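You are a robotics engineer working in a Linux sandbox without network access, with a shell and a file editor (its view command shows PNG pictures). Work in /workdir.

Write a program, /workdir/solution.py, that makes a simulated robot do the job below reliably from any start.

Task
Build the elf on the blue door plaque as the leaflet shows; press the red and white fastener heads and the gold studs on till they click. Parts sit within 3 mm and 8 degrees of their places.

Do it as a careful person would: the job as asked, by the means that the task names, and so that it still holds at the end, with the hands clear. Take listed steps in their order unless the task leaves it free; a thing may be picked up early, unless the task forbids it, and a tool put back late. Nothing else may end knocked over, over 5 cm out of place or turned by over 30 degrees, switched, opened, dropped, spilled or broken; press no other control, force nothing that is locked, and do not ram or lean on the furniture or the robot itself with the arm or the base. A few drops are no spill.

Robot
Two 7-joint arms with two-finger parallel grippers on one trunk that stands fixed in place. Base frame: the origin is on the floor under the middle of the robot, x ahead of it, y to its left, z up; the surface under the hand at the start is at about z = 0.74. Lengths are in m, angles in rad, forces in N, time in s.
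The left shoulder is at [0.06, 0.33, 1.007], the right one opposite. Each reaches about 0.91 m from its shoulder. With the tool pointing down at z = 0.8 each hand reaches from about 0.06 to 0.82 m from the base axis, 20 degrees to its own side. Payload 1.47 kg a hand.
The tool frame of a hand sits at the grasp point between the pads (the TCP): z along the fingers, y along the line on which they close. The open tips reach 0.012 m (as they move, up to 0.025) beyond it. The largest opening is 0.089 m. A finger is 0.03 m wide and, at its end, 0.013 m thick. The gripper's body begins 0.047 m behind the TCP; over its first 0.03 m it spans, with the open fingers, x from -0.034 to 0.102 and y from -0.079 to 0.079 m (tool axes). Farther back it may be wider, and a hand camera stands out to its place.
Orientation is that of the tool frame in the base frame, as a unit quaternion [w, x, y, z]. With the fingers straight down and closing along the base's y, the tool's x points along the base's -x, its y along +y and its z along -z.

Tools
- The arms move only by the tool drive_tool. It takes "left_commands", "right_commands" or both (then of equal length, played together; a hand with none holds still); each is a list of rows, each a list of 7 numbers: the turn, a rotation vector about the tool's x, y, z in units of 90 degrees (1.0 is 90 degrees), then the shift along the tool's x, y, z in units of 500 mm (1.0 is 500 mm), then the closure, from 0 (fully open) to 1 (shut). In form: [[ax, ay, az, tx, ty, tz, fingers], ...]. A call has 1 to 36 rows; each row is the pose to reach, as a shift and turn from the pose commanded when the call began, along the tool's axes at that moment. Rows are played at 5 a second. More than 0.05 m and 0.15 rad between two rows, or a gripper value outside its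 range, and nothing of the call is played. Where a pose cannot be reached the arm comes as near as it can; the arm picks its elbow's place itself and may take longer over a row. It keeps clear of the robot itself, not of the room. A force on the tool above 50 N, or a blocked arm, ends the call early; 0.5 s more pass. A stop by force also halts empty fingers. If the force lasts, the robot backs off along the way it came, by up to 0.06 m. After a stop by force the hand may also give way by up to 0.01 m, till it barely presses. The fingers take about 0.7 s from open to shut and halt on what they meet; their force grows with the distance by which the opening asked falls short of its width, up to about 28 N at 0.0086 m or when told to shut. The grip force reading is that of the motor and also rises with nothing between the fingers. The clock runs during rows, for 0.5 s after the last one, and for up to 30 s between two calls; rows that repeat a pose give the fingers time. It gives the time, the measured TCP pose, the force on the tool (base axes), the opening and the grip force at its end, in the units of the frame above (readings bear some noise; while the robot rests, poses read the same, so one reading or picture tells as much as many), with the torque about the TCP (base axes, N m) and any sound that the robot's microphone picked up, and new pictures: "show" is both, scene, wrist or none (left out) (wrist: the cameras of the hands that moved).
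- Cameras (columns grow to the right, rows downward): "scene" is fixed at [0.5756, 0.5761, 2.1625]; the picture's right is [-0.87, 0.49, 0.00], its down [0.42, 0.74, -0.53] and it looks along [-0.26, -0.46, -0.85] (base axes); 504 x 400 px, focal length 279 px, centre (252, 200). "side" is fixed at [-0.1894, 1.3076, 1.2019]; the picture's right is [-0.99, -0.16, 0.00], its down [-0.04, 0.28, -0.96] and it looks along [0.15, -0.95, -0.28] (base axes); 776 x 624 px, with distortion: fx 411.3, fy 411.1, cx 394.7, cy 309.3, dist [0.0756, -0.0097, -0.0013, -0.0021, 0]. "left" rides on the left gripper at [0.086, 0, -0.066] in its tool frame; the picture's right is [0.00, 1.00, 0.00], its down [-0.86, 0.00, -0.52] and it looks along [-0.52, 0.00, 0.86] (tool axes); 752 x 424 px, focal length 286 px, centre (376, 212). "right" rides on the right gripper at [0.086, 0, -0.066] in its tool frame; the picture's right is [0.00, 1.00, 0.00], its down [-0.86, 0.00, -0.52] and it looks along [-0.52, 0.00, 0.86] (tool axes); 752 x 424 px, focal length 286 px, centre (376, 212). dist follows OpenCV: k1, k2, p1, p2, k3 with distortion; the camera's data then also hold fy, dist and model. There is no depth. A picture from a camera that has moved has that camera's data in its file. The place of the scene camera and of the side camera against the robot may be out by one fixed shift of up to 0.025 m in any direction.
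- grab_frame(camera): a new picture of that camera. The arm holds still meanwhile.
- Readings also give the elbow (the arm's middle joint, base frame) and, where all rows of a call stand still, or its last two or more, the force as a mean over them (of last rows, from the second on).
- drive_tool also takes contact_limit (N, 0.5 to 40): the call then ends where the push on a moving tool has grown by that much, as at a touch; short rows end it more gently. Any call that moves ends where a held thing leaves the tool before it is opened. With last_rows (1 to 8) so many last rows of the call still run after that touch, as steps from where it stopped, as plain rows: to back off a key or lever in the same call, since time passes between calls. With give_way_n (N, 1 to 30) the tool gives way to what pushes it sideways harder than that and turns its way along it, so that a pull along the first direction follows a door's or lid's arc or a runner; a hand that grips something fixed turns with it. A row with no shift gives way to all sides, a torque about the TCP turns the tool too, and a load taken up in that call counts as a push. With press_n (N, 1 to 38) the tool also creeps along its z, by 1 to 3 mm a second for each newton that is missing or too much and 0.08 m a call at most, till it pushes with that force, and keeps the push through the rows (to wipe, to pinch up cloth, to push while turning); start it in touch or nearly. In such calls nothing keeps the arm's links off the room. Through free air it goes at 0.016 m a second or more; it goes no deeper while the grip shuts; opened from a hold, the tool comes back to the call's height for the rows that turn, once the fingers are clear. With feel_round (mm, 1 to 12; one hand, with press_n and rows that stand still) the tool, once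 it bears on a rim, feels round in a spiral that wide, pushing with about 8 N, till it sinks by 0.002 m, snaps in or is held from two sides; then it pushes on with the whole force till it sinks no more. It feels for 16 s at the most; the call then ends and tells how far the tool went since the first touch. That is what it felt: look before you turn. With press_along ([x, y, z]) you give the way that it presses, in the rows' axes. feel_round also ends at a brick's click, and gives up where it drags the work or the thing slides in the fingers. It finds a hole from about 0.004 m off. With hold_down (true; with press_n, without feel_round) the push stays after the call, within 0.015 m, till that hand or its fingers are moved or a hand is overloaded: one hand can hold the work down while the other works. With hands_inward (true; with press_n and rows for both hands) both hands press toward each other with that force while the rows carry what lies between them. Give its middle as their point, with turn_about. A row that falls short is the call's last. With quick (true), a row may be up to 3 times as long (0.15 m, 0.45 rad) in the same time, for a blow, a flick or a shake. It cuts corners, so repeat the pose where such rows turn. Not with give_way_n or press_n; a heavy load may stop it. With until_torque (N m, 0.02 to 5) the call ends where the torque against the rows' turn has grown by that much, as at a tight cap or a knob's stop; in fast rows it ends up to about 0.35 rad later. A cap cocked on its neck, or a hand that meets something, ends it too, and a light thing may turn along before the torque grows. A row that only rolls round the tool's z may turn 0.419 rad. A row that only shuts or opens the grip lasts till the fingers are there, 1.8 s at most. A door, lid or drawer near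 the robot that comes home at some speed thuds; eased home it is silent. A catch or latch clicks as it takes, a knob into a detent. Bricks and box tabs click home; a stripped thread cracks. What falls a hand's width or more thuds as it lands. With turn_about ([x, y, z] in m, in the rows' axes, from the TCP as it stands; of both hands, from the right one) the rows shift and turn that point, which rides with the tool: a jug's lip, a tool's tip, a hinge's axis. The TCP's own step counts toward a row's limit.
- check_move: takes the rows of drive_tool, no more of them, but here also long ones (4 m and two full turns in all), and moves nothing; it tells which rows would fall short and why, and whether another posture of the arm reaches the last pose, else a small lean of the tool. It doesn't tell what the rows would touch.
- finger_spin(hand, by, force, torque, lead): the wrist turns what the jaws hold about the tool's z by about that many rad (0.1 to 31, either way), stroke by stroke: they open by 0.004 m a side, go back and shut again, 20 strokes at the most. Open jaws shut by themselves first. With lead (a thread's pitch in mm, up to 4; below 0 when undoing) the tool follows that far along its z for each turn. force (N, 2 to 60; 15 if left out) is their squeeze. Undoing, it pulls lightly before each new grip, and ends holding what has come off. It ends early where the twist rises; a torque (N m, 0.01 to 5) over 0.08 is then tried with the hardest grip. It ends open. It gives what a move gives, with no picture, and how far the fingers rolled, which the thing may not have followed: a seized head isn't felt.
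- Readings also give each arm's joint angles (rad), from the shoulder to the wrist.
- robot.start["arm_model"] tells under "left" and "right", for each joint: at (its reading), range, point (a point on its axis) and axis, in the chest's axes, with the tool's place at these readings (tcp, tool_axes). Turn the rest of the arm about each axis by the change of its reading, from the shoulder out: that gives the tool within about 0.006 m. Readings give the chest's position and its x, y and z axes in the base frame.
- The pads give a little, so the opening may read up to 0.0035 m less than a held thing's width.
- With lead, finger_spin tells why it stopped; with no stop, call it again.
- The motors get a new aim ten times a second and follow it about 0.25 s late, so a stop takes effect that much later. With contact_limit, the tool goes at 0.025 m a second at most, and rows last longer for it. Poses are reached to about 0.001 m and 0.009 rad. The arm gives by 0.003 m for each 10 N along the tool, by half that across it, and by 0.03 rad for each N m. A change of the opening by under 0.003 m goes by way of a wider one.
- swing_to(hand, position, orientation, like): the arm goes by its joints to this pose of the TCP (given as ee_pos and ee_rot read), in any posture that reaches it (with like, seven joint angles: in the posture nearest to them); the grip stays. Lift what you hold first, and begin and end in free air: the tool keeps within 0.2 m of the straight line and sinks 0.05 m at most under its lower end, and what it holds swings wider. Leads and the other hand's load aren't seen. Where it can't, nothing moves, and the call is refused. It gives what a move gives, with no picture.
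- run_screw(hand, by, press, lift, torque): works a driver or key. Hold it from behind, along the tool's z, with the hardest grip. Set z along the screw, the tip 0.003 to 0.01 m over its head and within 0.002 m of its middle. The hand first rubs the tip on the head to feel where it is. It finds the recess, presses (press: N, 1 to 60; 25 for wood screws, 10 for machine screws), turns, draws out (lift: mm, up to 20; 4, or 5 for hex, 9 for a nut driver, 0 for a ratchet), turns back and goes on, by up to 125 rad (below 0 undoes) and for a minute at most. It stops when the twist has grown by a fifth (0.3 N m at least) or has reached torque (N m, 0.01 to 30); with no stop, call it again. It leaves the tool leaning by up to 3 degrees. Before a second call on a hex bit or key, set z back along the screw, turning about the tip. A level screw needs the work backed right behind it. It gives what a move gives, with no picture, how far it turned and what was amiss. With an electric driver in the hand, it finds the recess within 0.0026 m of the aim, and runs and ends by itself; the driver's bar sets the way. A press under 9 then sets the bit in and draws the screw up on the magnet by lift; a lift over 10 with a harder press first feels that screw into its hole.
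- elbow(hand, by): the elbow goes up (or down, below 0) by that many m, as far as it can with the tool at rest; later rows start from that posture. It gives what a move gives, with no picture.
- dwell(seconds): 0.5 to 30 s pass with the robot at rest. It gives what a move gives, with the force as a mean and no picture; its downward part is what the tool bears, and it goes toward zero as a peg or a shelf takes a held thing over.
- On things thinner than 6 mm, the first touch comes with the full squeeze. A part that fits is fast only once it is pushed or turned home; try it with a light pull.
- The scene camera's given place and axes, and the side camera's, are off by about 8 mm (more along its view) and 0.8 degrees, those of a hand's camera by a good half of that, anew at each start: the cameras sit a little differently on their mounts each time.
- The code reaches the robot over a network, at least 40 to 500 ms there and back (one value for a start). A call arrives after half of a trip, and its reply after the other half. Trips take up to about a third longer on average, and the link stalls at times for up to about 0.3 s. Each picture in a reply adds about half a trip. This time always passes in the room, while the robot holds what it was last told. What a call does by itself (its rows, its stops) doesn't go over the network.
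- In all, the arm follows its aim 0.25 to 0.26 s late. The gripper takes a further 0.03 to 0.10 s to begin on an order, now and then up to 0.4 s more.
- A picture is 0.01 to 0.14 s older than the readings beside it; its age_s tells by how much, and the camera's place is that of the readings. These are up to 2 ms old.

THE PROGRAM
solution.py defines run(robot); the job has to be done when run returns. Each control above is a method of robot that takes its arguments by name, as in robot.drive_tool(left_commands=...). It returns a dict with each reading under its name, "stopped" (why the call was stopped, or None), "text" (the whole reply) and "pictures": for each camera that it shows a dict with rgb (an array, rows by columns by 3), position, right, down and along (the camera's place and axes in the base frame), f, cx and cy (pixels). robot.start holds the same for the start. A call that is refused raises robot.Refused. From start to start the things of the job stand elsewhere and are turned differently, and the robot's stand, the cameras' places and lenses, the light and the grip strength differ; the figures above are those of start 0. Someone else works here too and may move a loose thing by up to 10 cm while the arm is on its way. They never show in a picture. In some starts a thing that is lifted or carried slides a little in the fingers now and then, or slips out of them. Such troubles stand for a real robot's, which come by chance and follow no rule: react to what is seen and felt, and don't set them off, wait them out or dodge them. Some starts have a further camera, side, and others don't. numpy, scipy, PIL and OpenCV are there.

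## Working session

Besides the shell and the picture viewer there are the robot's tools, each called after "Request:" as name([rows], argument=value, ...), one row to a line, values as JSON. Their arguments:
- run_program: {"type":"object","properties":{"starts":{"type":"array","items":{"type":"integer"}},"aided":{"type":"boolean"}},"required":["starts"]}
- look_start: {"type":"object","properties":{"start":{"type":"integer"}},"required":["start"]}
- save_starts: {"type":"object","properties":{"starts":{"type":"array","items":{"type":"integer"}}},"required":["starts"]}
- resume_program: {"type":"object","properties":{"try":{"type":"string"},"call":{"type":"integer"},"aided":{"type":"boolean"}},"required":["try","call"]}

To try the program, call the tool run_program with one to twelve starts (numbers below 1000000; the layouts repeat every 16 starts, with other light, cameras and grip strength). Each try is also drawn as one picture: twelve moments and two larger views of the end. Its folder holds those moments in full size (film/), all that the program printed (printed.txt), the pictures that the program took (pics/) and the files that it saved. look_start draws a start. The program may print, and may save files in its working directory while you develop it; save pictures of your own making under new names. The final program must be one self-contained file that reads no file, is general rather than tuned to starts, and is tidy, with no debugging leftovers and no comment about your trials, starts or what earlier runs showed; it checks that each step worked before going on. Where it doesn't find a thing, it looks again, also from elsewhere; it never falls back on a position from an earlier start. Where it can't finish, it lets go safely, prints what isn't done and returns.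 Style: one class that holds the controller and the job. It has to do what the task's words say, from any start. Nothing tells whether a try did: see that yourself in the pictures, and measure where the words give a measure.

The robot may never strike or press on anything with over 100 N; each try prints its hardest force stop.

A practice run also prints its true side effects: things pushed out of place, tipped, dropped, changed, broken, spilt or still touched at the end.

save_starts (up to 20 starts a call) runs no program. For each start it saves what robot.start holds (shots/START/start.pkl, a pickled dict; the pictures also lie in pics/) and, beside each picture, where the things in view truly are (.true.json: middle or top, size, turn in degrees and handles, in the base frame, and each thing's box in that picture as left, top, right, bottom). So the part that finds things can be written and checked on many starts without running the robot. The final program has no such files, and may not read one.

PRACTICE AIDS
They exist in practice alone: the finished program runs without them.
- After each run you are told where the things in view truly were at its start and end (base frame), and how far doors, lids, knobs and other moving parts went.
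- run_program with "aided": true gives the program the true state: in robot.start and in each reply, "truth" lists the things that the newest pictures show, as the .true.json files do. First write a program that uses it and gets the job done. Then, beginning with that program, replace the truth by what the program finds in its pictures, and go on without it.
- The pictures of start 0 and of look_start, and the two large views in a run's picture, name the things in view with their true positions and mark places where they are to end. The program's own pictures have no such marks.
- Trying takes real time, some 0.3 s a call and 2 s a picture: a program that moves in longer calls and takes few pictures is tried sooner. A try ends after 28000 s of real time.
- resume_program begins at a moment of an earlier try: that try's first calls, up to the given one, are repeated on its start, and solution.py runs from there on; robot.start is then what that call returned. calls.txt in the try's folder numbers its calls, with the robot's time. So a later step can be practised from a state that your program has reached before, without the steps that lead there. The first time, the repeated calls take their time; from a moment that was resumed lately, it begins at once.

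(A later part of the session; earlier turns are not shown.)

```bash
cd /workdir && cat src/10_geometry.py
```

```text
# ---------------------------------------------------------------- geometry

def pose(turn=None, shift=(0, 0, 0)):
    matrix = np.eye(4)
    matrix[:3, :3] = np.eye(3) if turn is None else turn
    matrix[:3, 3] = shift
    return matrix


def flat_pose(x, y, z, yaw):
    return pose(Rotation.from_euler("z", yaw).as_matrix(), (x, y, z))


def nudge(six):
    """The pose for a shift followed by a rotation vector."""
    return pose(Rotation.from_rotvec(six[3:6]).as_matrix(), six[:3])


def as_six(matrix):
    return np.r_[matrix[:3, 3], Rotation.from_matrix(matrix[:3, :3]).as_rotvec()]


def inv(matrix):
    return pose(matrix[:3, :3].T, -matrix[:3, :3].T @ matrix[:3, 3])


def moved(matrix, shift):
    return pose(matrix[:3, :3], matrix[:3, 3] + shift)


def raised(matrix, height):
    return moved(matrix, (0, 0, height))


def apply(matrix, points):
    """Carry points into the outer frame; points with two coordinates have z = 0."""
    points = np.asarray(points, float)
    return points @ matrix[:3, :points.shape[-1]].T + matrix[:3, 3]


def yaw_of(matrix):
    return np.arctan2(matrix[1, 0], matrix[0, 0])


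def slope_of(matrix):
    return np.arccos(np.clip(matrix[2, 2], -1, 1))


def wrap(angle):
    return (angle + np.pi) % (2 * np.pi) - np.pi


def heading(angle):
    return np.stack([np.cos(angle), np.sin(angle)], -1)


def unit(vectors):
    return vectors / (np.linalg.norm(vectors, axis=-1, keepdims=True) + 1e-12)


def tool_turn(yaw, tilt, roll=0.0):
    """A tool orientation: yaw 0 has the camera toward the robot, and a positive tilt lifts the camera's side."""
    return Rotation.from_euler("ZYX", (yaw, tilt, roll)).as_matrix() @ DOWN


def tool_angles(tool):
    return Rotation.from_matrix(tool[:3, :3] @ DOWN).as_euler("ZYX")


def tip_depth(opening):
    """How far the finger tips reach beyond the TCP; the fingers swing on links 0.055 m long."""
    return np.sqrt(0.055 ** 2 - (0.0355 - (FULL_OPENING - opening) / 2) ** 2) - 0.030


def number_pairs(text):
    return np.array([pair.split(",") for pair in text.split()], float)


def best_of(fits):
    return max(fits, key=lambda fit: fit.score)


def disc(radius):
    return cv2.getStructuringElement(cv2.MORPH_ELLIPSE, (2 * int(round(radius)) + 1,) * 2)


def fill(image, polygon, value):
    cv2.fillPoly(image, [np.round(np.asarray(polygon) * 16).astype(np.int32)], value, shift=4)


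def circle(middle, radius, count=32):
    return np.asarray(middle) + radius * heading(np.arange(count) * 2 * np.pi / count)


def box(middle, half):
    return np.asarray(middle) + np.asarray(half) * ((-1, -1), (-1, 1), (1, 1), (1, -1))


def along_outline(polygon, step, shift=0.0):
    """Evenly spaced points round a polygon."""
    ring = np.vstack([polygon, polygon[:1]])
    along = np.r_[0, np.cumsum(np.linalg.norm(np.diff(ring, axis=0), axis=1))]
    steps = (np.arange(0, along[-1], step) + shift) % along[-1]
    return np.stack([np.interp(steps, along, ring[:, k]) for k in (0, 1)], 1)


def at_height(points, z):
    return np.concatenate([points, np.full_like(points[..., :1], z)], -1)


def face(polygon, z):
    """Points a millimetre apart that cover a level polygon."""
    grid = ground_grid(np.mean(polygon, 0), np.ptp(polygon, axis=0), MM)
    inside = np.zeros(grid.shape, np.uint8)
    fill(inside, cells(grid, polygon), 1)
    return at_height(grid.xy[inside > 0], z)


def sample(image, points, outside=0.0):
    """Bilinear values of an image at pixel places of any shape."""
    flat = np.asarray(points, np.float32).reshape(-1, 2)
    flat = np.pad(flat, ((0, -len(flat) % 512), (0, 0))).reshape(-1, 512, 2)
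    values = cv2.remap(image, flat, None, cv2.INTER_LINEAR, borderValue=(outside,) * 4)
    shape = np.shape(points)[:-1]
    return values.reshape(-1, *image.shape[2:])[:int(np.prod(shape))].reshape(shape + image.shape[2:])


def ground_grid(middle, half, step):
    """A square-celled grid over the table; columns run along x and rows along y."""
    count = np.ceil(np.broadcast_to(half, 2) / step).astype(int)
    corner = np.asarray(middle[:2]) - count * step
    xy = np.stack(np.meshgrid(*(corner[k] + np.arange(2 * count[k] + 1) * step for k in (0, 1))), -1)
    return Record(corner=corner, step=step, xy=xy, shape=xy.shape[:2])


def cells(grid, points):
    return (np.asarray(points)[..., :2] - grid.corner) / grid.step


def cell_index(grid, points):
    """Rows and columns of the cells that these points lie in."""
    column, row = np.moveaxis(np.clip(np.round(cells(grid, points)), 0, np.array(grid.shape[::-1]) - 1), -1, 0)
    return row.astype(int), column.astype(int)


# ---------------------------------------------------------------- cameras

def project(view, points):
    local = apply(inv(view.camera), points)
    return local[..., :2] / np.maximum(local[..., 2:], 1e-3) * view.f + view.centre


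def rays(view, pixels):
    flat = (np.asarray(pixels, float) - view.centre) / view.f
    return unit(np.concatenate([flat, np.ones_like(flat[..., :1])], -1) @ view.camera[:3, :3].T)


def on_level(view, pixels, z):
    """Where the rays through these pixels meet the height z."""
    way, eye = rays(view, pixels), view.camera[:3, 3]
    return eye + way * ((z - eye[2]) / np.minimum(way[..., 2:], -1e-3))


def free_mask(view):
    """1 where the picture isn't hidden by the hand's own fingers."""
    mask = np.ones(view.rgb.shape[:2], np.uint8)
    tip, inner = tip_depth(view.opening), view.opening / 2
    for side in (-1, 1):
        finger = [(x * PAD_HALF, side * (inner + y), tip - back) for x in (-1, 1)
                  for y, back in ((0, 0), (FINGER_THICK, 0), (0, 0.07), (0.027, 0.04))]
        link = [(x * 0.02, side * y, tip - back) for x in (-1, 1)
                for y, back in ((inner, 0.045), (inner + 0.036, 0.04), (0.015, 0.085), (0.075, 0.075))]
        for body in (finger, link):
            fill(mask, cv2.convexHull(project(view, apply(view.tool, body)).astype(np.float32))[:, 0], 0)
    mask[[0, -1]] = mask[:, [0, -1]] = 0
    return cv2.erode(mask, disc(3)).astype(np.float32)


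def from_above(view, grid, z):
    """The picture redrawn on a level grid at height z, and where it shows anything."""
    pixels = project(view, at_height(grid.xy, z)).astype(np.float32)
    coarse = grid.step * view.f / max(view.camera[2, 3] - z, 0.05)
    rgb = cv2.GaussianBlur(view.rgb, (0, 0), 0.4 * coarse) if coarse > 1.3 else view.rgb
    return cv2.remap(rgb, pixels, None, cv2.INTER_LINEAR), cv2.remap(view.free, pixels, None, cv2.INTER_LINEAR) > 0.9


def tint(rgb):
    """Red against green and green against blue, both nearly free of brightness."""
    rgb = np.asarray(rgb, np.float32)
    return (rgb[..., :2] - rgb[..., 1:]) / (rgb.sum(-1, keepdims=True) + 40)


# ---------------------------------------------------------------- the plaque

FLAKE_PLACES = number_pairs(FLAKES) * 0.01 * MM


def find_flakes(view):
    """Pixel places of small white spots on blue."""
    grey = view.rgb @ np.float32([0.6, 0.4, 0.0])
    ground = cv2.morphologyEx(cv2.GaussianBlur(grey, (0, 0), 0.8), cv2.MORPH_OPEN, np.ones((15, 15), np.uint8))
    bright = cv2.GaussianBlur(grey - ground, (0, 0), 0.7) > 20
    count, labels, boxes, _ = cv2.connectedComponentsWithStats(bright.astype(np.uint8))
    spots = []
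    for label in range(1, count):
        x, y, w, h, area = boxes[label]
        if not 2 <= area <= 190 or min(x, y) < 4 or x + w > grey.shape[1] - 4 or y + h > grey.shape[0] - 4:
            continue
        window = np.s_[y - 3:y + h + 3, x - 3:x + w + 3]
        spot = cv2.dilate((labels[window] == label).astype(np.uint8), np.ones((3, 3), np.uint8)) > 0
        ring = view.rgb[window][~spot]
        if np.mean(ring[:, 2] > 1.12 * ring[:, 0]) < 0.95 or ring[:, 0].std() > 11:
            continue
        weight = np.clip(grey[window] - np.median(grey[window][~spot]), 0, None) * spot
        rows, columns = np.mgrid[window]
        spots.append(np.array([(weight * columns).sum(), (weight * rows).sum()]) / weight.sum())
    return np.reshape(spots, (-1, 2))


def plaque_from_flakes(view, guess=None, slack=6 * MM):
    """The plaque's pose as this one picture shows it, with the matched flakes and their pixels; or None."""
    pixels = find_flakes(view)
    if len(pixels) < 9:
        return None
    level = PLAQUE_Z if guess is None else guess[2, 3]
    seen = on_level(view, pixels, level)[:, :2] @ (1, 1j)
    model = FLAKE_PLACES @ (1, 1j)
    if guess is None:
        yaws, scales, origin, span = np.arange(0, 360, 2) * DEG, np.arange(0.92, 1.09, 0.02), np.median(seen), 0.2
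    else:
        turns = np.arange(-(slack // (4 * MM)), slack // (4 * MM) + 1)
        yaws, scales, origin, span = yaw_of(guess) + turns * 1.5 * DEG, (1.0,), guess[:2, 3] @ (1, 1j), slack
    size = 2.5 * MM if guess is None or slack > 8 * MM else 1.2 * MM
    bins = int(2 * span / size) + 2
    best = (0,)
    for factor in (scale * np.exp(1j * yaw) for yaw in yaws for scale in scales):
        offsets = (seen[:, None] - factor * model - origin).ravel()
        offsets = offsets[np.maximum(abs(offsets.real), abs(offsets.imag)) < span]
        index = ((offsets.real + span) // size * bins + (offsets.imag + span) // size).astype(int)
        votes = np.bincount(index, minlength=bins * bins).reshape(bins, bins)
        votes = votes[1:, 1:] + votes[:-1, 1:] + votes[1:, :-1] + votes[:-1, :-1]
        if votes.max() > best[0]:
            cell = (np.array(np.unravel_index(votes.argmax(), votes.shape)) + 1) * size - span
            best = (votes.max(), factor * model + origin + cell @ (1, 1j))
    if best[0] < 8:
        return None
    expected = project(view, np.c_[best[1].real, best[1].imag, np.full(len(model), level)])
    intrinsic = np.array([[view.f, 0, view.centre[0]], [0, view.f, view.centre[1]], [0, 0, 1]])
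    points = np.c_[FLAKE_PLACES, np.zeros(len(model))]
    per_mm = view.f * MM / (view.camera[2, 3] - level)
    for reach in (max(3.5 * per_mm, 4), max(2.5 * per_mm, 3), 2.0, 1.0, 0.7):
        distance, nearest = cKDTree(expected).query(pixels)
        good = distance < reach
        if good.sum() < 9:
            return None
        _, turn, shift = cv2.solvePnP(points[nearest[good]], pixels[good], intrinsic, None, flags=cv2.SOLVEPNP_SQPNP)
        turn, shift = cv2.solvePnPRefineLM(points[nearest[good]], pixels[good], intrinsic, None, turn, shift)
        expected = cv2.projectPoints(points, turn, shift, intrinsic, None)[0][:, 0]
    found = view.camera @ nudge(np.r_[shift[:, 0], turn[:, 0]])
    if slope_of(found) > 6 * DEG or abs(found[2, 3] - level) > 0.03 or good.sum() < (18 if guess is None else 9):
        return None
    return Record(pose=found, points=FLAKE_PLACES[nearest[good]], pixels=pixels[good])


def refine_plaque(view, guess):
    """The plaque's level pose, corrected a little by the flakes in one close picture if enough of them show."""
    seen = plaque_from_flakes(view, guess)
    if not seen:
        return guess

    def residuals(values):
        error = project(view, apply(guess @ flat_pose(*values), seen.points)) - seen.pixels
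        return np.r_[error.ravel(), values / (3 * MM, 3 * MM, MM, DEG)]

    return guess @ flat_pose(*least_squares(residuals, np.zeros(4), x_scale=MM, loss="soft_l1", f_scale=0.5).x)


# ---------------------------------------------------------------- flat parts

def edge_points(polygon, step):
    """Evenly spaced points round a polygon, and the outward normal at each."""
    behind, points, ahead = (along_outline(polygon, step, shift * MM) for shift in (-0.7, 0, 0.7))
    way = np.sign(cv2.contourArea(polygon.astype(np.float32), oriented=True))
    return points, way * unit(ahead - behind) @ np.array([[0, -1], [1, 0]])


def make_drawing(kind, mirrored=False):
    """A part's outline, holes and colour edges, in a frame whose origin is the middle of its holes."""
    flip = np.array([-1 if mirrored else 1, 1])
    origin = np.mean(HOLES[kind], 0) * flip * MM
    holes = np.array(HOLES[kind]) * flip * MM - origin
    layers = [(entry.split(":")[0].strip(), number_pairs(entry.split(":")[1]) * flip * 0.1 * MM - origin)
              for entry in PRINTS[kind].split(";")[:-1]]
    layers += [("hole", circle(hole, HOLE_RADIUS)) for hole in holes]
    outline = layers[0][1]
    low, high = outline.min(0), outline.max(0)
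    grid = ground_grid((low + high) / 2, (high - low) / 2 + 6 * MM, 0.125 * MM)
    names = ["outside"] + list(PAINT)
    labels = np.zeros(grid.shape, np.uint8)
    for name, polygon in layers:
        fill(labels, cells(grid, polygon), names.index(name))
    colours = np.float32([(0, 0, 0)] + list(PAINT.values()))
    depth = cv2.distanceTransform((labels > 0).astype(np.uint8), cv2.DIST_L2, 5) * grid.step
    inside = grid.xy[::8, ::8][labels[::8, ::8] > 0]
    knob, top = None, at_height(inside, 0)
    if kind in KNOBS:
        middle, half, height = (np.array(value) * MM for value in KNOBS[kind])
        knob = Record(middle=middle - origin, half=half, height=float(height))
        knob.outline = circle(knob.middle, half[0]) if kind == "head" else box(knob.middle, half)
        top = np.vstack([top, face(knob.outline, knob.height)])

    def look_up(image, points):
        return image[cell_index(grid, points)]

    edges = []
    for name, polygon in layers[1:]:
        points, normals = edge_points(polygon, (0.7 if name == "hole" else 1.2) * MM)
        inner, outer = look_up(labels, points - 0.4 * MM * normals), look_up(labels, points + 0.4 * MM * normals)
        keep = (inner == names.index(name)) & (outer < inner) & (look_up(labels, points - 1.5 * MM * normals) == inner)
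        rim = look_up(depth, points) < 1.8 * MM
        keep &= np.where(rim, name != "skin", look_up(labels, points + 1.5 * MM * normals) == outer)
        if knob:
            keep &= (abs(points - knob.middle) > knob.half + 4 * MM).any(1)
        change = colours[np.maximum(outer, 1)] - colours[inner]
        # The white rim is too thin to be told from what lies beyond it by brightness, so only colour counts there.
        axis = np.where(rim[:, None], np.sign(change[:, :1] - change[:, 1:2]) * np.array([1, -1, 0]), change)
        edges.append(np.c_[points, normals, axis / ((axis * change).sum(1, keepdims=True) + 1e-9), rim][keep])
    edges = np.vstack(edges)
    return Record(kind=kind, name=kind + (" (mirrored)" if mirrored else ""), origin=origin, holes=holes, knob=knob,
                  flat=True, face_down=False, top=top, bottom=at_height(outline, -THICK), grips=None, outline=outline,
                  middle=inside.mean(0), points=edges[:, :2], normals=edges[:, 2:4], axes=edges[:, 4:7],
                  rim=edges[:, 7], grid=grid, rgb=colours[labels], inside=labels > 0, area=len(inside) * MM ** 2,
                  reach=np.linalg.norm(outline - inside.mean(0), axis=1).max(), symmetric=kind in ("sleeve", "thigh"),
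                  stamps={})


def make_back(drawing):
    """The same part lying face down: plain card, brighter than its holes and than the shadow round it."""
    outline, holes, middle = (points * (-1, 1) for points in (drawing.outline, drawing.holes, drawing.middle))
    rim = edge_points(outline, 1.2 * MM)
    bores = [edge_points(circle(hole, HOLE_RADIUS), 0.7 * MM) for hole in holes]
    points = np.vstack([rim[0]] + [points for points, _ in bores])
    return Record(kind=drawing.kind, name=f"face-down {drawing.name}", front=drawing, holes=holes, knob=None, flat=True,
                  face_down=True, top=face(outline, 0), bottom=at_height(outline, -THICK), grips=None, outline=outline,
                  middle=middle, points=points, normals=np.vstack([rim[1]] + [-normals for _, normals in bores]),
                  axes=np.tile((0, 0, -1 / 45), (len(points), 1)), rim=np.zeros(len(points)),
                  symmetric=drawing.symmetric)


def appearance(rgb):
    """Channels for matching a part's print against a picture."""
    return np.dstack([1.3 * np.tanh(tint(rgb) * np.float32([4, 2.5])), 0.45 * np.log(rgb.mean(-1) + 40)]).astype(np.float32)


def stamp(drawing, yaw, step):
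    """Weights and appearance of a part turned by yaw, on a grid centred on the part's middle."""
    key = (round(yaw / DEG), step)
    if key not in drawing.stamps:
        if step not in drawing.stamps:
            share = cv2.GaussianBlur(drawing.inside.astype(np.float32), (0, 0), 0.45 * step / drawing.grid.step)
            paint = cv2.GaussianBlur(drawing.rgb, (0, 0), 0.45 * step / drawing.grid.step)
            drawing.stamps[step] = np.dstack([appearance(paint / np.maximum(share, 0.01)[..., None]), share])
        xy = ground_grid((0, 0), drawing.reach, step).xy @ flat_pose(0, 0, 0, yaw)[:2, :2] + drawing.middle
        values = sample(drawing.stamps[step], cells(drawing.grid, xy))
        weight = np.clip(2 * values[..., 3] - 1, 0, 1)
        drawing.stamps[key] = (weight / weight.sum(), values[..., :3])
    return drawing.stamps[key]


def match_print(view, drawing, middle, reach, z, without=()):
    """The best level pose of a part whose middle is within reach of a point, with its misfit."""
    step = 4 * MM if drawing.knob else 2 * MM
    yaws = np.arange(0, 180 if drawing.symmetric else 360, 10) * DEG
    half = len(stamp(drawing, 0, step)[0]) // 2
    places = ground_grid(middle, reach, step)
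    grid = ground_grid(middle, (np.array(places.shape[::-1]) // 2 + half - 0.5) * step, step)
    rgb, seen = from_above(view, grid, z)
    seen = seen.astype(np.uint8)
    for thing in without:
        fill(seen, cells(grid, on_level(view, project(view, apply(thing.pose, thing.shape.outline)), z)), 0)
    looks = appearance(rgb)
    misfits = []
    for yaw in yaws:
        weight, paint = stamp(drawing, round(wrap(yaw) / (2 * DEG)) * 2 * DEG, step)
        image = np.dstack([looks, (looks ** 2).sum(-1), seen]) * seen[..., None]
        kernel = np.dstack([-2 * paint, np.ones_like(weight), (paint ** 2).sum(-1) - 0.2]) * weight[..., None]
        misfits.append(0.2 + sum(cv2.matchTemplate(np.float32(image[..., part]), np.float32(kernel[..., part]),
                                                   cv2.TM_CCORR) for part in (np.s_[:3], np.s_[3:])))
    turn, row, column = np.unravel_index(np.argmin(misfits), np.shape(misfits))
    found = flat_pose(*places.xy[row, column], z, yaws[turn]) @ pose(None, (*-drawing.middle, 0))
    return Record(shape=drawing, pose=found, misfit=np.min(misfits))


def edge_offsets(view, drawing, part, reach):
    """Look along each edge's normal for the expected change of colour."""
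    spots = project(view, apply(part, drawing.points))
    tangents = project(view, apply(part, drawing.points + drawing.normals[:, ::-1] * (-MM, MM))) - spots
    outward = project(view, apply(part, drawing.points + drawing.normals * MM)) - spots
    normals = unit(tangents[:, ::-1] * (-1, 1))
    normals *= np.sign((normals * outward).sum(1))[:, None]
    steps = np.arange(-reach - 1.5, reach + 1.6, 0.5)
    line = spots[:, None] + normals[:, None] * steps[:, None]
    profile = (sample(view.rgb, line) * drawing.axes[:, None]).sum(-1)
    slope = profile[:, 4:] - profile[:, :-4]
    steps = steps[2:-2]
    peak = np.argmax(slope[:, 1:-1] * (1 - 0.4 * (steps[1:-1] / reach) ** 2), 1) + 1
    before, top, after = (slope[np.arange(len(peak)), peak + k] for k in (-1, 0, 1))
    offset = steps[peak] + 0.5 * np.clip((after - before) / (2 * np.maximum(2 * top - before - after, 1e-6)), -1, 1)
    visible = sample(view.free, spots) > 0.9
    found = visible & (top > 0.2) & (top >= before - 0.02) & (top >= after - 0.02)
    return Record(targets=spots + normals * offset[:, None], normals=normals, offset=offset, visible=visible,
                  found=found)


def fit_print(views, drawing, guess, spread=(0.02, 0.02, 0.008, 0.2, 0.2, 0.5), reaches=(6, 6, 4, 3, 2, 1.5, 1.5)):
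    """Refine a part's pose on the colour edges. spread is how far the guess may be out, in the part's frame."""
    centre = pose(None, (*drawing.middle, 0))
    trust = np.r_[1 / np.array(spread), 1 / 0.15]
    state = np.zeros(7)

    def at(values):
        return guess @ centre @ nudge(values) @ inv(centre)

    def residuals(values, seen):
        points = apply(at(values), drawing.points)
        return np.concatenate([(((project(view, points) - edge.targets) * edge.normals).sum(1)
                                + values[6] * drawing.rim)[edge.found] for view, edge in zip(views, seen)])

    for reach in reaches:
        seen = [edge_offsets(view, drawing, at(state), reach) for view in views]
        error = residuals(state, seen)
        if len(error) < 25:
            return Record(shape=drawing, pose=guess, score=0.0, visible=0.0)
        slopes = np.stack([(residuals(state + 1e-5 * axis, seen) - error) / 1e-5 for axis in np.eye(7)], 1)
        change = np.zeros(7)
        for _ in range(4):
            # Neighbouring edge points err alike, so each counts for less than its own scatter would suggest.
            weight = 1 / (1 + ((error + slopes @ change) / (0.22 * reach)) ** 2) ** 2 / (0.45 * reach) ** 2
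            normal = slopes.T @ (slopes * weight[:, None]) + np.diag(trust ** 2)
            change = -np.linalg.solve(normal, slopes.T @ (error * weight) + trust ** 2 * state)
        state += change
    seen = [edge_offsets(view, drawing, at(state), 2) for view in views]
    visible = sum(edge.visible.sum() for edge in seen)
    hits = sum((edge.found & (abs(edge.offset) < 0.9)).sum() for edge in seen)
    return Record(shape=drawing, pose=at(state), score=hits / max(visible, 1),
                  visible=visible / len(views) / len(drawing.points))
```

```bash
cd /workdir && sed -n 58,72p runs/018_start76/log.txt | cut -c1-230; grep -n -i "swing" runs/018_start76/calls.txt | sed -n 5,12p | cut -c1-300; ls runs/018_start76; grep -h REFUSED runs/01[2-7]*/log.txt | head -20 | cut -c1-200
```

```text
[51|519] PLAN tunic right 1.2 w 14.0 ov 7.0 [117.6  31.5  -4.5] -> tunic [-88.5  30.    0. ] lift 0.5
[52|525]  last 0.73 [-0.4 -0.1  0.2] [-0.  0. -0.]
[52|540]  held w 14.0 [0.1 0.  0.6]
[53|548]  load 0.65 [ 2.1 -0.7  1.2] [1.2 1.5 0. ]
[53|548]  plaque [-0.3 -0.  -0.2  0.2]
[53|555]   drive [2, 6] err [ 0.3 -0.3  0.3] w 14.0  
[53|570] SWING right [-2.1  0.5  1.9  2.1 -0.5  1.2  0.4] [-0.4 -0.1  0.   2.1 -0.   1.1  0. ] [ 460.8 -500.4  981.3]
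[55|580]  plaque [ 0.1  0.   0.  -0. ]
[55|580]  sits tunic True 0.88 [ 0.   0.  -0.8 -0.4 -0.3  0.1]
[57|593] inspect boot (mirrored) 0.89 [657.7 378.2 760.2] slope 1
[57|593] PLAN boot (mirrored) left 1.9 w 35.9 ov 4.4 [-104.6    0.1   -0.6] -> left boot [171.5   0.    0. ] lift 0.5
[58|599]  last 0.94 [-0.1  0.1  0.3] [-0. -0.  0.]
[58|614]  held w 37.0 [-0.2  0.   0.6]
[58|622]   drive [] err [ 5.  16.5 -0.6] w 37.0  ['left hand out of reach, approached as far as the arm can: row 7 (row 7: joint 6 at its end (1 is at the shoulder); short by 0.008 m and 0.122 rad)']
[58|624] SWING left [-0.2  1.5  0.1  0.5 -2.  -1.7  1.1] REFUSED [585.  178.6 900.9]
214:214 570.3 s swing_to
calls.txt
film
film.png
log.txt
pics
printed.txt
shots.pkl
solution.py
state.pkl
[93|717] SWING right [ 0.5  0.9 -0.1  1.4 -2.2 -1.1  1. ] REFUSED [415.3  59.3 901.3]
[93|724] SWING right [ 0.3  0.6 -1.   1.5 -2.6 -1.4  2.7] REFUSED [ 463.5 -498.8  981. ]
```

```bash
cd /workdir && grep -E "left" runs/018_start76/log.txt | head -24 | cut -c1-200; echo; grep -B6 -A8 -h "REFUSED" runs/01[2-7]*/log.txt | cut -c1-200 | head -30
```

```text
[0|2] SWING left [ 0.7 -0.4 -0.3  2.1 -0.1  1.4 -2.7] [ 0.8 -0.4 -0.4  2.1 -0.2  1.4 -2.7] [ 412.3  210.8 1082.4]
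[9|50] SWING left [ 1.7  0.2 -2.2  2.1  0.2  1.1 -0.1] [-0.4 -0.1  0.   2.1  0.   1.1 -0. ] [461.2 500.1 980.6]
[20|130] PLAN sleeve left 1.4 w 27.6 ov 3.0 [64.1 29.   2.8] -> right sleeve [81.8 30.   0. ] lift 0.5
[25|187] PLAN sleeve left 1.1 w 27.9 ov 4.4 [-124.6   14.7   -0.5] -> right sleeve [81.8 15.   0. ] lift 0.5
[29|236] PLAN sleeve left 0.7 w 27.9 ov 4.4 [82.4 14.1  2. ] -> left sleeve [121.2  15.    0. ] lift 0.5
[33|284] PLAN thigh left 1.8 w 63.8 ov 4.4 [ 64.6   7.2 -13. ] -> left thigh [-104.8   15.     0. ] lift 0.5
[38|342] PLAN thigh left 0.8 w 63.8 ov 4.4 [75.4 14.8  0.1] -> left thigh [-104.8   15.     0. ] lift 0.5
[41|405] SWING left [-1.8  0.7  1.3  2.3 -0.5  0.7 -1.2] [-1.   0.   0.5  2.3  0.4  0.9 -1.9] [465.7 505.3 900. ]
[42|407] PLAN thigh left 2.1 w 33.8 ov 4.4 [-51.1   7.6   8. ] -> right thigh [-162.3   15.     0. ] lift 0.5
[57|593] PLAN boot (mirrored) left 1.9 w 35.9 ov 4.4 [-104.6    0.1   -0.6] -> left boot [171.5   0.    0. ] lift 0.5
[58|622]   drive [] err [ 5.  16.5 -0.6] w 37.0  ['left hand out of reach, approached as far as the arm can: row 7 (row 7: joint 6 at its end (1 is at the shoulder); short by 0.008 m and 0.122 rad)']
[58|624] SWING left [-0.2  1.5  0.1  0.5 -2.  -1.7  1.1] REFUSED [585.  178.6 900.9]
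[58|634] SWING left [-0.1  0.4 -0.4  1.5 -3.  -1.3  3. ] REFUSED [461.2 498.7 980.7]
[58|642]   drive [] err [-9.3 23.9  9.4] w 37.0  ['left hand out of reach, approached as far as the arm can: row 1 (row 1: joint 6 at its end (1 is at the shoulder); short by 0.01 m and 0.07 rad)']
[58|644] SWING left [-0.2  1.6  0.4  0.5 -2.4 -1.7  1.1] REFUSED [570.4 185.6 901.3]
[58|654] SWING left [-0.2  0.4 -0.4  1.5 -3.  -1.3  3. ] REFUSED [460.6 499.1 979.7]
[58|663]   drive [] err [-9.6 21.8 10.5] w 37.0  ['left hand out of reach, approached as far as the arm can: row 1 (row 1: joint 6 at its end (1 is at the shoulder); short by 0.009 m and 0.07 rad)']
[58|666] SWING left [-0.2  1.6  0.5  0.5 -2.4 -1.7  1.1] REFUSED [571.3 183.4 900.3]
[58|676] SWING left [-0.1  0.4 -0.4  1.5 -3.  -1.3  3. ] REFUSED [459.6 499.8 979.9]
[58|684]   drive [] err [-9.8 23.6  8.4] w 37.0  ['left hand out of reach, approached as far as the arm can: row 1 (row 1: joint 6 at its end (1 is at the shoulder); short by 0.009 m and 0.07 rad)']
[58|686] SWING left [-0.2  1.6  0.4  0.5 -2.4 -1.7  1.1] REFUSED [570.3 184.8 900.1]
[58|696] SWING left [-0.1  0.4 -0.4  1.5 -3.  -1.3  3. ] REFUSED [461.3 499.6 980.4]
[58|696] >>> Trouble: the left arm doesn't get to its place.
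[58|702]   drive [] err [-15.3  56.7   0. ] w 37.0  ['left hand out of reach, approached as far as the arm can: row 13 (row 13: joint 6, 7 at its end (1 is at the shoulder); short by 0.023 m and 0.017

[90|676]  plaque [ 0.5 -0.7 -0.1 -0.1]
[90|681]   drive [1, 6] err [0.5 0.2 2.5] w 13.9 stopped in row 12 (left hand): the force on the tool changed by as much as was asked; the commanded pose now lies on the row's line, as far along as th
[92|697]  cap gold 0.78 [777.7 -79.  745.5] 0 ['gold', 'gold']
[92|697] PLAN gold stud right 1.7 w 14.0 ov 3.5 [146.8  40.    0. ] -> left ankle [-59.9  40.    0. ] 
[93|701]  last 0.87 [ 0.2  0.1 -0. ] [0.1 0.  0. ]
[93|710]  held w 14.0 [-0.1  0.  -0.3]
[93|717] SWING right [ 0.5  0.9 -0.1  1.4 -2.2 -1.1  1. ] REFUSED [415.3  59.3 901.3]
[93|724] SWING right [ 0.3  0.6 -1.   1.5 -2.6 -1.4  2.7] REFUSED [ 463.5 -498.8  981. ]
[94|729]  load 0.58 [-1.9  0.8 -1.5] [-0. -0. -0.]
[94|729]  plaque [-0.2  0.2 -0.3  0.1]
[94|733]   drive [1, 6] err [0.5 0.1 8.5] w 14.0 stopped in row 8 (right hand): the force on the tool changed by as much as was asked; the commanded pose now lies on the row's line, as far along as th
[95|735]  load 0.59 [ 0.9 -0.1  0.8] [ 0.  0. -0.]
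[95|735]  plaque [-0.2 -0.  -0.1  0.1]
[95|740]   drive [1, 6] err [-0.4 -0.2  2.9] w 14.0 stopped in row 10 (right hand): the force on the tool changed by as much as was asked; the commanded pose now lies on the row's line, as far along a
[95|748]   drive [] err [-24.7  57.8  -0.4] w 88.9  ['right hand out of reach, approached as far as the arm can: row 20 (row 20: joint 7 at its end (1 is at the shoulder); short by 0.003 m and 0.052 r
[95|753] SWING right [ 1.5  1.7 -1.8  2.  -1.5 -1.4  3.1] [ 0.2 -0.   0.3  2.4 -0.6  0.6  1.3] [ 489.1 -117.2  900.8]
```

```bash
cd /workdir && cat src/15_caps.py | head -0; cat src/17_table.py
```

```text
# ---------------------------------------------------------------- what lies on the table

DRAWINGS = [make_drawing(kind, mirrored) for kind, mirrored in (
    ("head", False), ("tunic", False), ("boot", False), ("boot", True), ("hand", False), ("hand", True),
    ("thigh", False), ("sleeve", False))]
BACKS = [make_back(drawing) for drawing in DRAWINGS]


def face_up(shape):
    return shape.front if shape.face_down else shape


def place_of(thing):
    return apply(thing.pose, thing.shape.middle)


def distance(first, second):
    return np.linalg.norm((place_of(first) - place_of(second))[:2])


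def without_one(shapes, shape):
    number = next((number for number, other in enumerate(shapes) if other is face_up(shape)), len(shapes))
    return shapes[:number] + shapes[number + 1:]


def count_of(shape, things):
    return sum(face_up(thing.shape) is face_up(shape) for thing in things)


def on_plaque(plaque, point):
    return (abs(apply(inv(plaque), point)[:2]) < PLAQUE_HALF).all()


def underside(shape, at):
    return apply(at, shape.bottom)[:, 2].min()


def covers(thing, point, margin=0.0):
    """Whether a point lies over or under a thing, seen from above."""
    outline = apply(thing.pose, thing.shape.outline)[:, :2] / MM
    return cv2.pointPolygonTest(np.float32(outline), tuple(map(float, point[:2] / MM)), True) > -margin / MM


def sees(view, point, steepness=0.5):
    return (sample(view.free, project(view, point)) > 0.9) & (unit(point - view.camera[:3, 3])[..., 2] < -steepness)


def fit_in_space(views, first, fit):
    """Carry a fit from one picture over to all that see the part; its depth is sought along the line of sight."""
    others = [view for view in views if view is not first and sees(view, place_of(fit))]
    views = [first] + sorted(others, key=lambda view: np.linalg.norm(place_of(fit) - view.camera[:3, 3]))[:2]
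    sight = place_of(fit) - first.camera[:3, 3]
    slid = [moved(fit.pose, sight * (z - place_of(fit)[2]) / sight[2]) for z in TABLE_Z + np.arange(4, 32, 3) * MM]
    hits = [sum(edge_offsets(view, fit.shape, part, 2).found.sum() for view in views) for part in slid]
    joint = fit_print(views, fit.shape, slid[np.argmax(hits)] if others else fit.pose)
    return joint if joint.score > 0.7 * fit.score else fit


def confirm(views, thing, relief=None):
    """A known thing as these pictures show it, or None if it isn't there."""
    views = [view for view in views if sees(view, place_of(thing))]
    if not views:
        return None
    if thing.shape.flat:
        fit = fit_print(views, thing.shape, thing.pose)
        return fit if fit.score > 0.65 and fit.visible > 0.4 else None
    fit = locate_cap(views, thing, relief)
    colours = [cap_colour(cap_tones(view, place_of(fit))) for view in views]
    return fit if fit.score > 0.28 and thing.shape.kind in colours else None


def refit(views, shape, guess, shift, lift, tip, turn):
    """Refine a pose of which it is known how far it may be out: sideways, in height, in slope and in its turn."""
    if shape.flat:
        return fit_print(views, shape, guess, (shift, shift, lift, tip, tip, turn))
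    spread = np.sqrt((guess[:3, :3].T ** 2) @ np.square((shift, shift, lift)))
    return fit_cap(views, guess, (*spread, tip, tip))


def last_check(view, thing, at):
    """A thing's pose with one more picture taken into account; None if that shows it to have moved."""
    now = refit([view], thing.shape, at, 4 * MM, 0.3 * MM, 0.01, 0.1)
    if now.score < (0.5 if thing.shape.flat else 0.25) or np.linalg.norm((now.pose - at)[:3, 3]) > 3 * MM:
        return None
    lift, tip = (2 * MM, 0.04) if thing.shape.flat else (0.05 * MM, 0.002)
    return refit(thing.views + [view], thing.shape, at, 3 * MM, lift, tip, 0.1).pose


def finger_middle(view):
    """How far beside the tool's axis the fingers have closed: the line about which their picture is symmetric."""
    step = 0.1 * MM
    across, back = np.meshgrid(np.arange(-260, 261) * step, np.arange(1, 22) * MM)
    points = np.dstack([np.full_like(back, PAD_HALF), across, tip_depth(view.opening) - back])
    shade = np.log(sample(view.rgb, project(view, apply(view.tool, points))).max(-1) + 20)
    edges = np.tanh(8 * (shade[:, 6:] - shade[:, :-6]))
    mirrored = [-(np.roll(edges, -shift, 1) * np.roll(edges, -shift, 1)[:, ::-1]).sum() for shift in range(-20, 21)]
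    return (np.argmax(mirrored) - 20) * step


def measure_load(view, load):
    """The pose of the thing in the hand, which may have slid along the pads; one picture can't tell its height."""
    view = Record(**vars(view))
    expected, across = view.tool @ load.pose, view.tool[:3, 1]
    if load.shape.flat:
        # The hand may throw a deep shadow on the part.
        spots = load.shape.top[::5]
        shown, paint = sample(view.rgb, project(view, apply(expected, spots))), load.shape.rgb[cell_index(load.shape.grid, spots)]
        view.rgb = view.rgb * np.float32(np.clip(0.8 * np.median(paint.sum(1) / (shown.sum(1) + 1)), 1, 3))
    else:
        expected = moved(expected, (finger_middle(view) - load.pose[1, 3]) * across)
        # Only a cap's front and back stand out between the pads.
        left, right = (project(view, expected[:3, 3] + side * 5.6 * MM * across)[0] for side in (-1, 1))
        view.free = np.zeros_like(view.free)
        view.free[:, int(left):int(right) + 2] = 1
    fits = []
    for slide in np.array((0, -2, 2, -4, 4, -6, 6, -8, 8)) * MM:
        guess = moved(expected, slide * unit(view.tool[:3, 0] * (1, 1, 0)))
        fits.append(refit([view], load.shape, guess, 4 * MM, 0.1 * MM, 0.06, 0.2) if load.shape.flat
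                    else fit_cap([view], guess, np.array((1.5, 0.05, 0.05, 5, 10)) * MM))
        fits[-1].score -= abs(slide) / 0.08
    best = best_of(fits)
    return best.pose if best.score > (0.45 if load.shape.flat else 0.3) else expected


def sits(views, drawing, seat):
    """Whether a flat part lies on its seat, level and all the way down."""
    fit = refit(views, drawing, seat, 4 * MM, 4 * MM, 0.1, 0.1)
    errors = apply(fit.pose, drawing.holes) - apply(seat, drawing.holes)
    return fit.score > 0.55 and np.linalg.norm(errors, axis=1).max() < 2.5 * MM and slope_of(fit.pose) < 5 * DEG


def paint_spots(view):
    """Where the picture shows patches of the parts' red or green: place and area of each."""
    colour = tint(view.rgb)[..., 0]
    spots = []
    for mask in (colour > 0.2, colour < -0.07):
        mask = cv2.morphologyEx(np.uint8(mask & (view.free > 0)), cv2.MORPH_OPEN, disc(1))
        _, _, boxes, middles = cv2.connectedComponentsWithStats(mask)
        places = on_level(view, middles[1:], PLAQUE_Z)
        depths = apply(inv(view.camera), places)[:, 2]
        areas = boxes[1:, 4] * (depths / view.f) ** 2 * depths / (view.camera[2, 3] - PLAQUE_Z)
        spots += [(place, area) for place, area in zip(places, areas) if 260 * MM ** 2 < area < 0.012]
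    return spots


def hole_spots(view):
    """Where the picture shows dark dots on plain card, taken to lie at the plaque's height."""
    shade = cv2.GaussianBlur(view.rgb[..., 2], (0, 0), 1.3)
    dark = (shade == cv2.erode(shade, disc(4))) & (shade < 0.75 * cv2.morphologyEx(shade, cv2.MORPH_CLOSE, disc(7)))
    spots = []
    for place in on_level(view, np.argwhere(dark & (view.free > 0))[:, ::-1], PLAQUE_Z):
        ring = cap_tones(view, place, ((5.2, 12),))
        if sees(view, place) and abs(tint(ring)).max() < 0.055 and ring[:, 2].min() > max(0.75 * ring[:, 2].max(), 60):
            spots.append(place)
    return spots


def find_prints(views, wanted, middle, half, known):
    """Fits of the parts that lie face up, found by their paint."""
    spots = [(np.linalg.norm(place - view.camera[:3, 3]), place, area, view) for view in views
             for place, area in paint_spots(view) if (abs(place - middle)[:2] < half).all() and sees(view, place)]
    fits = []
    for _, place, area, view in sorted(spots, key=lambda spot: spot[0]):
        sure = [fit for fit in fits if fit.score > 0.85]
        if any(covers(thing, place, 4 * MM) for thing in known + sure):
            continue
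        left = [drawing for drawing in DRAWINGS
                if sum(shape is drawing for shape in wanted) > count_of(drawing, sure) and area < 1.3 * drawing.area]
        matches = [match_print(view, drawing, place, drawing.reach * 0.75, PLAQUE_Z, known + sure) for drawing in left]
        tries = [fit_print([view], match.shape, match.pose) for match in matches if match.misfit < 0.17]
        tries = [fit for fit in tries if fit.score > 0.55 and fit.visible > 0.6]
        if tries:
            best = best_of(tries)
            fits.append(Record(shape=best.shape, pose=fit_in_space(views, view, best).pose, score=best.score))
    return fits


def find_backs(views, wanted, middle, half):
    """Fits of the parts that lie face down, found by pairs of their holes."""
    backs, fits = [back for back in BACKS if any(shape is back.front for shape in wanted)], []
    for view in views if backs else ():
        eye = view.camera[:3, 3]
        spots = [place for place in hole_spots(view) if (abs(place - middle)[:2] < half + 0.03).all()]
        for (first, second), back in product(permutations(spots, 2), backs):
            span, seen = back.holes[1] - back.holes[0], (second - first)[:2]
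            between = eye + ((first + second) / 2 - eye) * np.linalg.norm(span) / np.linalg.norm(seen)
            if -0.035 < between[2] - PLAQUE_Z < 0.035:
                guess = flat_pose(*between, np.arctan2(*seen[::-1]) - np.arctan2(*span[::-1]))
                fit = fit_print([view], back, guess @ pose(None, (*-back.holes[:2].mean(0), 0)))
                if fit.score > 0.6 and fit.visible > 0.6:
                    fits.append(Record(shape=back, pose=fit_in_space(views, view, fit).pose, score=fit.score))
    return fits


def find_parts(views, wanted, middle, half, known):
    """Flat parts in a stretch of the table, other than the known ones. wanted lists a drawing for each."""
    found = []
    fits = find_prints(views, wanted, middle, half, known) + find_backs(views, wanted, middle, half)
    for fit in sorted(fits, key=lambda fit: -fit.score):
        spare = sum(shape is face_up(fit.shape) for shape in wanted) > count_of(fit.shape, found)
        if spare and fit.score > 0.6 and not any(covers(other, place_of(fit)) for other in found):
            found.append(fit)
    return found


def find_caps(views, middle, half, parts, seated, plaque, leaflet):
    """Loose caps in a stretch of the table, the surest first; they are taken to stand upright."""
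    def on_any(things, spot):
        pixel = project(spot.view, spot.place)
        return any(covers(thing, on_level(spot.view, pixel, place_of(thing)[2] + height), margin)
                   for thing in things for height, margin in ((0, 2 * MM), (8 * MM, -8 * MM)))

    fittings, spots = cKDTree(apply(plaque, FITTINGS)), []
    for spot in chain(*(spot_caps(view, middle, half, BOARD_Z + 3 * MM) for view in views)):
        sight = np.array([on_level(spot.view, project(spot.view, spot.place), PLAQUE_Z + z * MM) for z in (5, 11, 17)])
        if on_plaque(plaque, sight[0]):
            spot.place = sight[0]
        # Prints and pegs can look round too, so a cap among them has to show more clearly.
        if on_any(seated, spot) or fittings.query(sight)[0].min() < 6 * MM:
            spot.place, spot.score = sight[1], spot.score - 0.27
        known = on_any(parts + [thing for thing in seated if not thing.shape.flat], spot)
        if spot.score > 0.5 and not known and leaflet_height(leaflet, spot.place) == TABLE_Z:
            spots.append(spot)
    groups = []
    for spot in sorted(spots, key=lambda spot: -spot.score):
        near = [group for group in groups if np.linalg.norm(group[0].place - spot.place) < 11 * MM]
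        if near:
            near[0].append(spot)
        else:
            groups.append([spot])
    return [Record(shape=CAPS[group[0].colour], pose=pose(None, np.mean([spot.place for spot in group], 0)),
                   score=group[0].score) for group in groups]


def mosaic(views, grid, z):
    """The median of the pictures on a level grid; NaN where none looks down on it."""
    layers = []
    for view in views:
        rgb, seen = from_above(view, grid, z)
        seen &= np.linalg.norm(grid.xy - view.camera[:2, 3], axis=-1) < 1.3 * (view.camera[2, 3] - z)
        layers.append(np.where(seen[..., None], rgb, np.nan))
    layers = np.sort(layers, 0)
    count = (~np.isnan(layers)).sum(0, keepdims=True)
    return np.take_along_axis(layers, count // 2, 0)[0]


def find_boards(views, plaque):
    """The corners of the wooden boards beside the plaque."""
    boards = []
    for side in (-1, 1):
        grid = ground_grid(plaque[:3, 3] + (0, side * 0.31, 0), (0.24, 0.2), 1.5 * MM)
        yellow = np.nan_to_num(tint(mosaic(views, grid, BOARD_Z))[..., 1])
        wood = np.median(yellow[yellow > 0.05]) if (yellow > 0.05).any() else 1.0
        mask = cv2.morphologyEx(np.uint8(abs(yellow - wood) < 0.42 * wood), cv2.MORPH_OPEN, disc(3))
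        points = grid.xy[mask > 0]
        # Each side lies where the count of wooden cells falls off most sharply.
        best = (0,)
        for yaw in np.arange(-20, 20, 0.25) * DEG:
            axes = flat_pose(0, 0, 0, yaw)[:2, :2]
            sharpness, limits = 0, []
            for along in ((points - grid.xy.mean((0, 1))) @ axes).T:
                counts = np.histogram(along, 400, (-0.3, 0.3))[0]
                rise = np.convolve(counts, (1, 1, 1, -1, -1, -1), "same")
                first = rise[:180].argmax()
                last = first + 150 + rise[first + 150:first + 240].argmin()
                sharpness += rise[first] - rise[last]
                limits.append(np.array([first, last]) * 1.5 * MM - 0.3)
            if sharpness > best[0]:
                best = (sharpness, np.array([(limits[0][i], limits[1][j]) for i, j in ((0, 0), (0, 1), (1, 1), (1, 0))])
                        @ axes.T + grid.xy.mean((0, 1)))
        boards += [trim_board(views, corners, wood) for corners in best[1:]]
    return boards


def trim_board(views, corners, wood):
    """Move each side of a board to where the pictures that look down steeply show the wood to end."""
    steps, corners = np.arange(-10, 10.1, 0.25) * MM, corners.copy()
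    for first, second in ((0, 1), (1, 2), (2, 3), (3, 0)):
        out = unit(corners[first] - corners[first - 1])
        spots, offsets = np.linspace(corners[first], corners[second], 30)[1:-1], []
        for view in views:
            level = TABLE_Z if (view.camera[:2, 3] - spots[0]) @ out > 0 else BOARD_Z
            pixels = project(view, at_height(spots[:, None] + steps[:, None] * out, level))
            yellow = tint(sample(view.rgb, pixels))[..., 1] / wood
            clean = (abs(yellow[:, :12].mean(1) - 1) < 0.4) & (yellow[:, -12:].mean(1) < 0.4)
            clean &= sees(view, at_height(spots, level), 0.7)
            offsets += list(steps[4:-4][(yellow[:, :-8] - yellow[:, 8:]).argmax(1)][clean])
        if len(offsets) > 5:
            corners[[first, second]] += np.median(offsets) * out
    return corners


def find_leaflet(views, plaque):
    """The middle of the leaflet's foot, the first long straight edge behind the plaque; its x points backward."""
    grid = ground_grid(plaque[:3, 3] + (0.26, 0, 0), (0.13, 0.45), 1.5 * MM)
    shade = cv2.GaussianBlur(np.log(mosaic(views, grid, TABLE_Z).mean(-1) + 30), (0, 0), 0.8, sigmaY=3)
    slope = np.clip(np.nan_to_num(abs(np.gradient(shade, axis=1))), 0, 0.03)
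    feet = [flat_pose(plaque[0, 3] + ahead, plaque[1, 3], TABLE_Z, yaw)
            for ahead in np.arange(0.2, 0.33, 1.5 * MM) for yaw in np.arange(-10, 10.1, 0.5) * DEG]
    line = np.c_[np.zeros(60), np.linspace(-0.145, 0.145, 60)]
    strength = np.percentile(sample(slope, cells(grid, [apply(foot, line) for foot in feet])), 25, axis=1)
    first = np.argmax(strength >= 0.6 * strength.max())
    foot = feet[first + strength[first:first + 160].argmax()]
    across = np.arange(-0.44, 0.44, 5 * MM)
    edge = np.max([sample(slope, cells(grid, apply(foot, np.c_[np.full(len(across), ahead * MM), across])))
                   for ahead in (-1.5, 0, 1.5)], 0)
    return foot @ pose(None, (0, across[np.convolve(edge, np.ones(int(2 * LEAFLET_HALF / (5 * MM))), "same").argmax()], 0))


def leaflet_height(leaflet, points):
    """How high the leaflet stands at these places, with a margin round it."""
    behind, across = np.moveaxis(apply(inv(leaflet), points)[..., :2], -1, 0)
    under = (behind > -4 * MM) & (abs(across) < LEAFLET_HALF + 0.015)
    return TABLE_Z + under * np.clip(0.02 + behind / np.tan(LEAFLET_LEAN), 0, 0.35)


def find_foam(views, grid, things):
    """Which cells of a grid show the boards' dark foam pads, and which cells show at all."""
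    shown, dark = np.zeros(grid.shape, bool), np.ones(grid.shape, bool)
    for view in views:
        rgb, seen = from_above(view, grid, FOAM_Z)
        hidden = np.zeros(grid.shape, np.uint8)
        for thing in things:
            if sees(view, place_of(thing), 0.3):
                outline = on_level(view, project(view, apply(thing.pose, thing.shape.outline)), FOAM_Z)
                fill(hidden, cells(grid, outline), 1)
        seen &= np.linalg.norm(grid.xy - view.camera[:2, 3], axis=-1) < view.camera[2, 3] - FOAM_Z
        seen &= cv2.dilate(hidden, disc(2)) == 0
        shown |= seen
        dark &= ~seen | ((rgb.max(-1) < 110) & (abs(tint(rgb)).max(-1) < 0.07))
    return cv2.morphologyEx(np.uint8(dark & shown), cv2.MORPH_OPEN, disc(3)) > 0, shown
```

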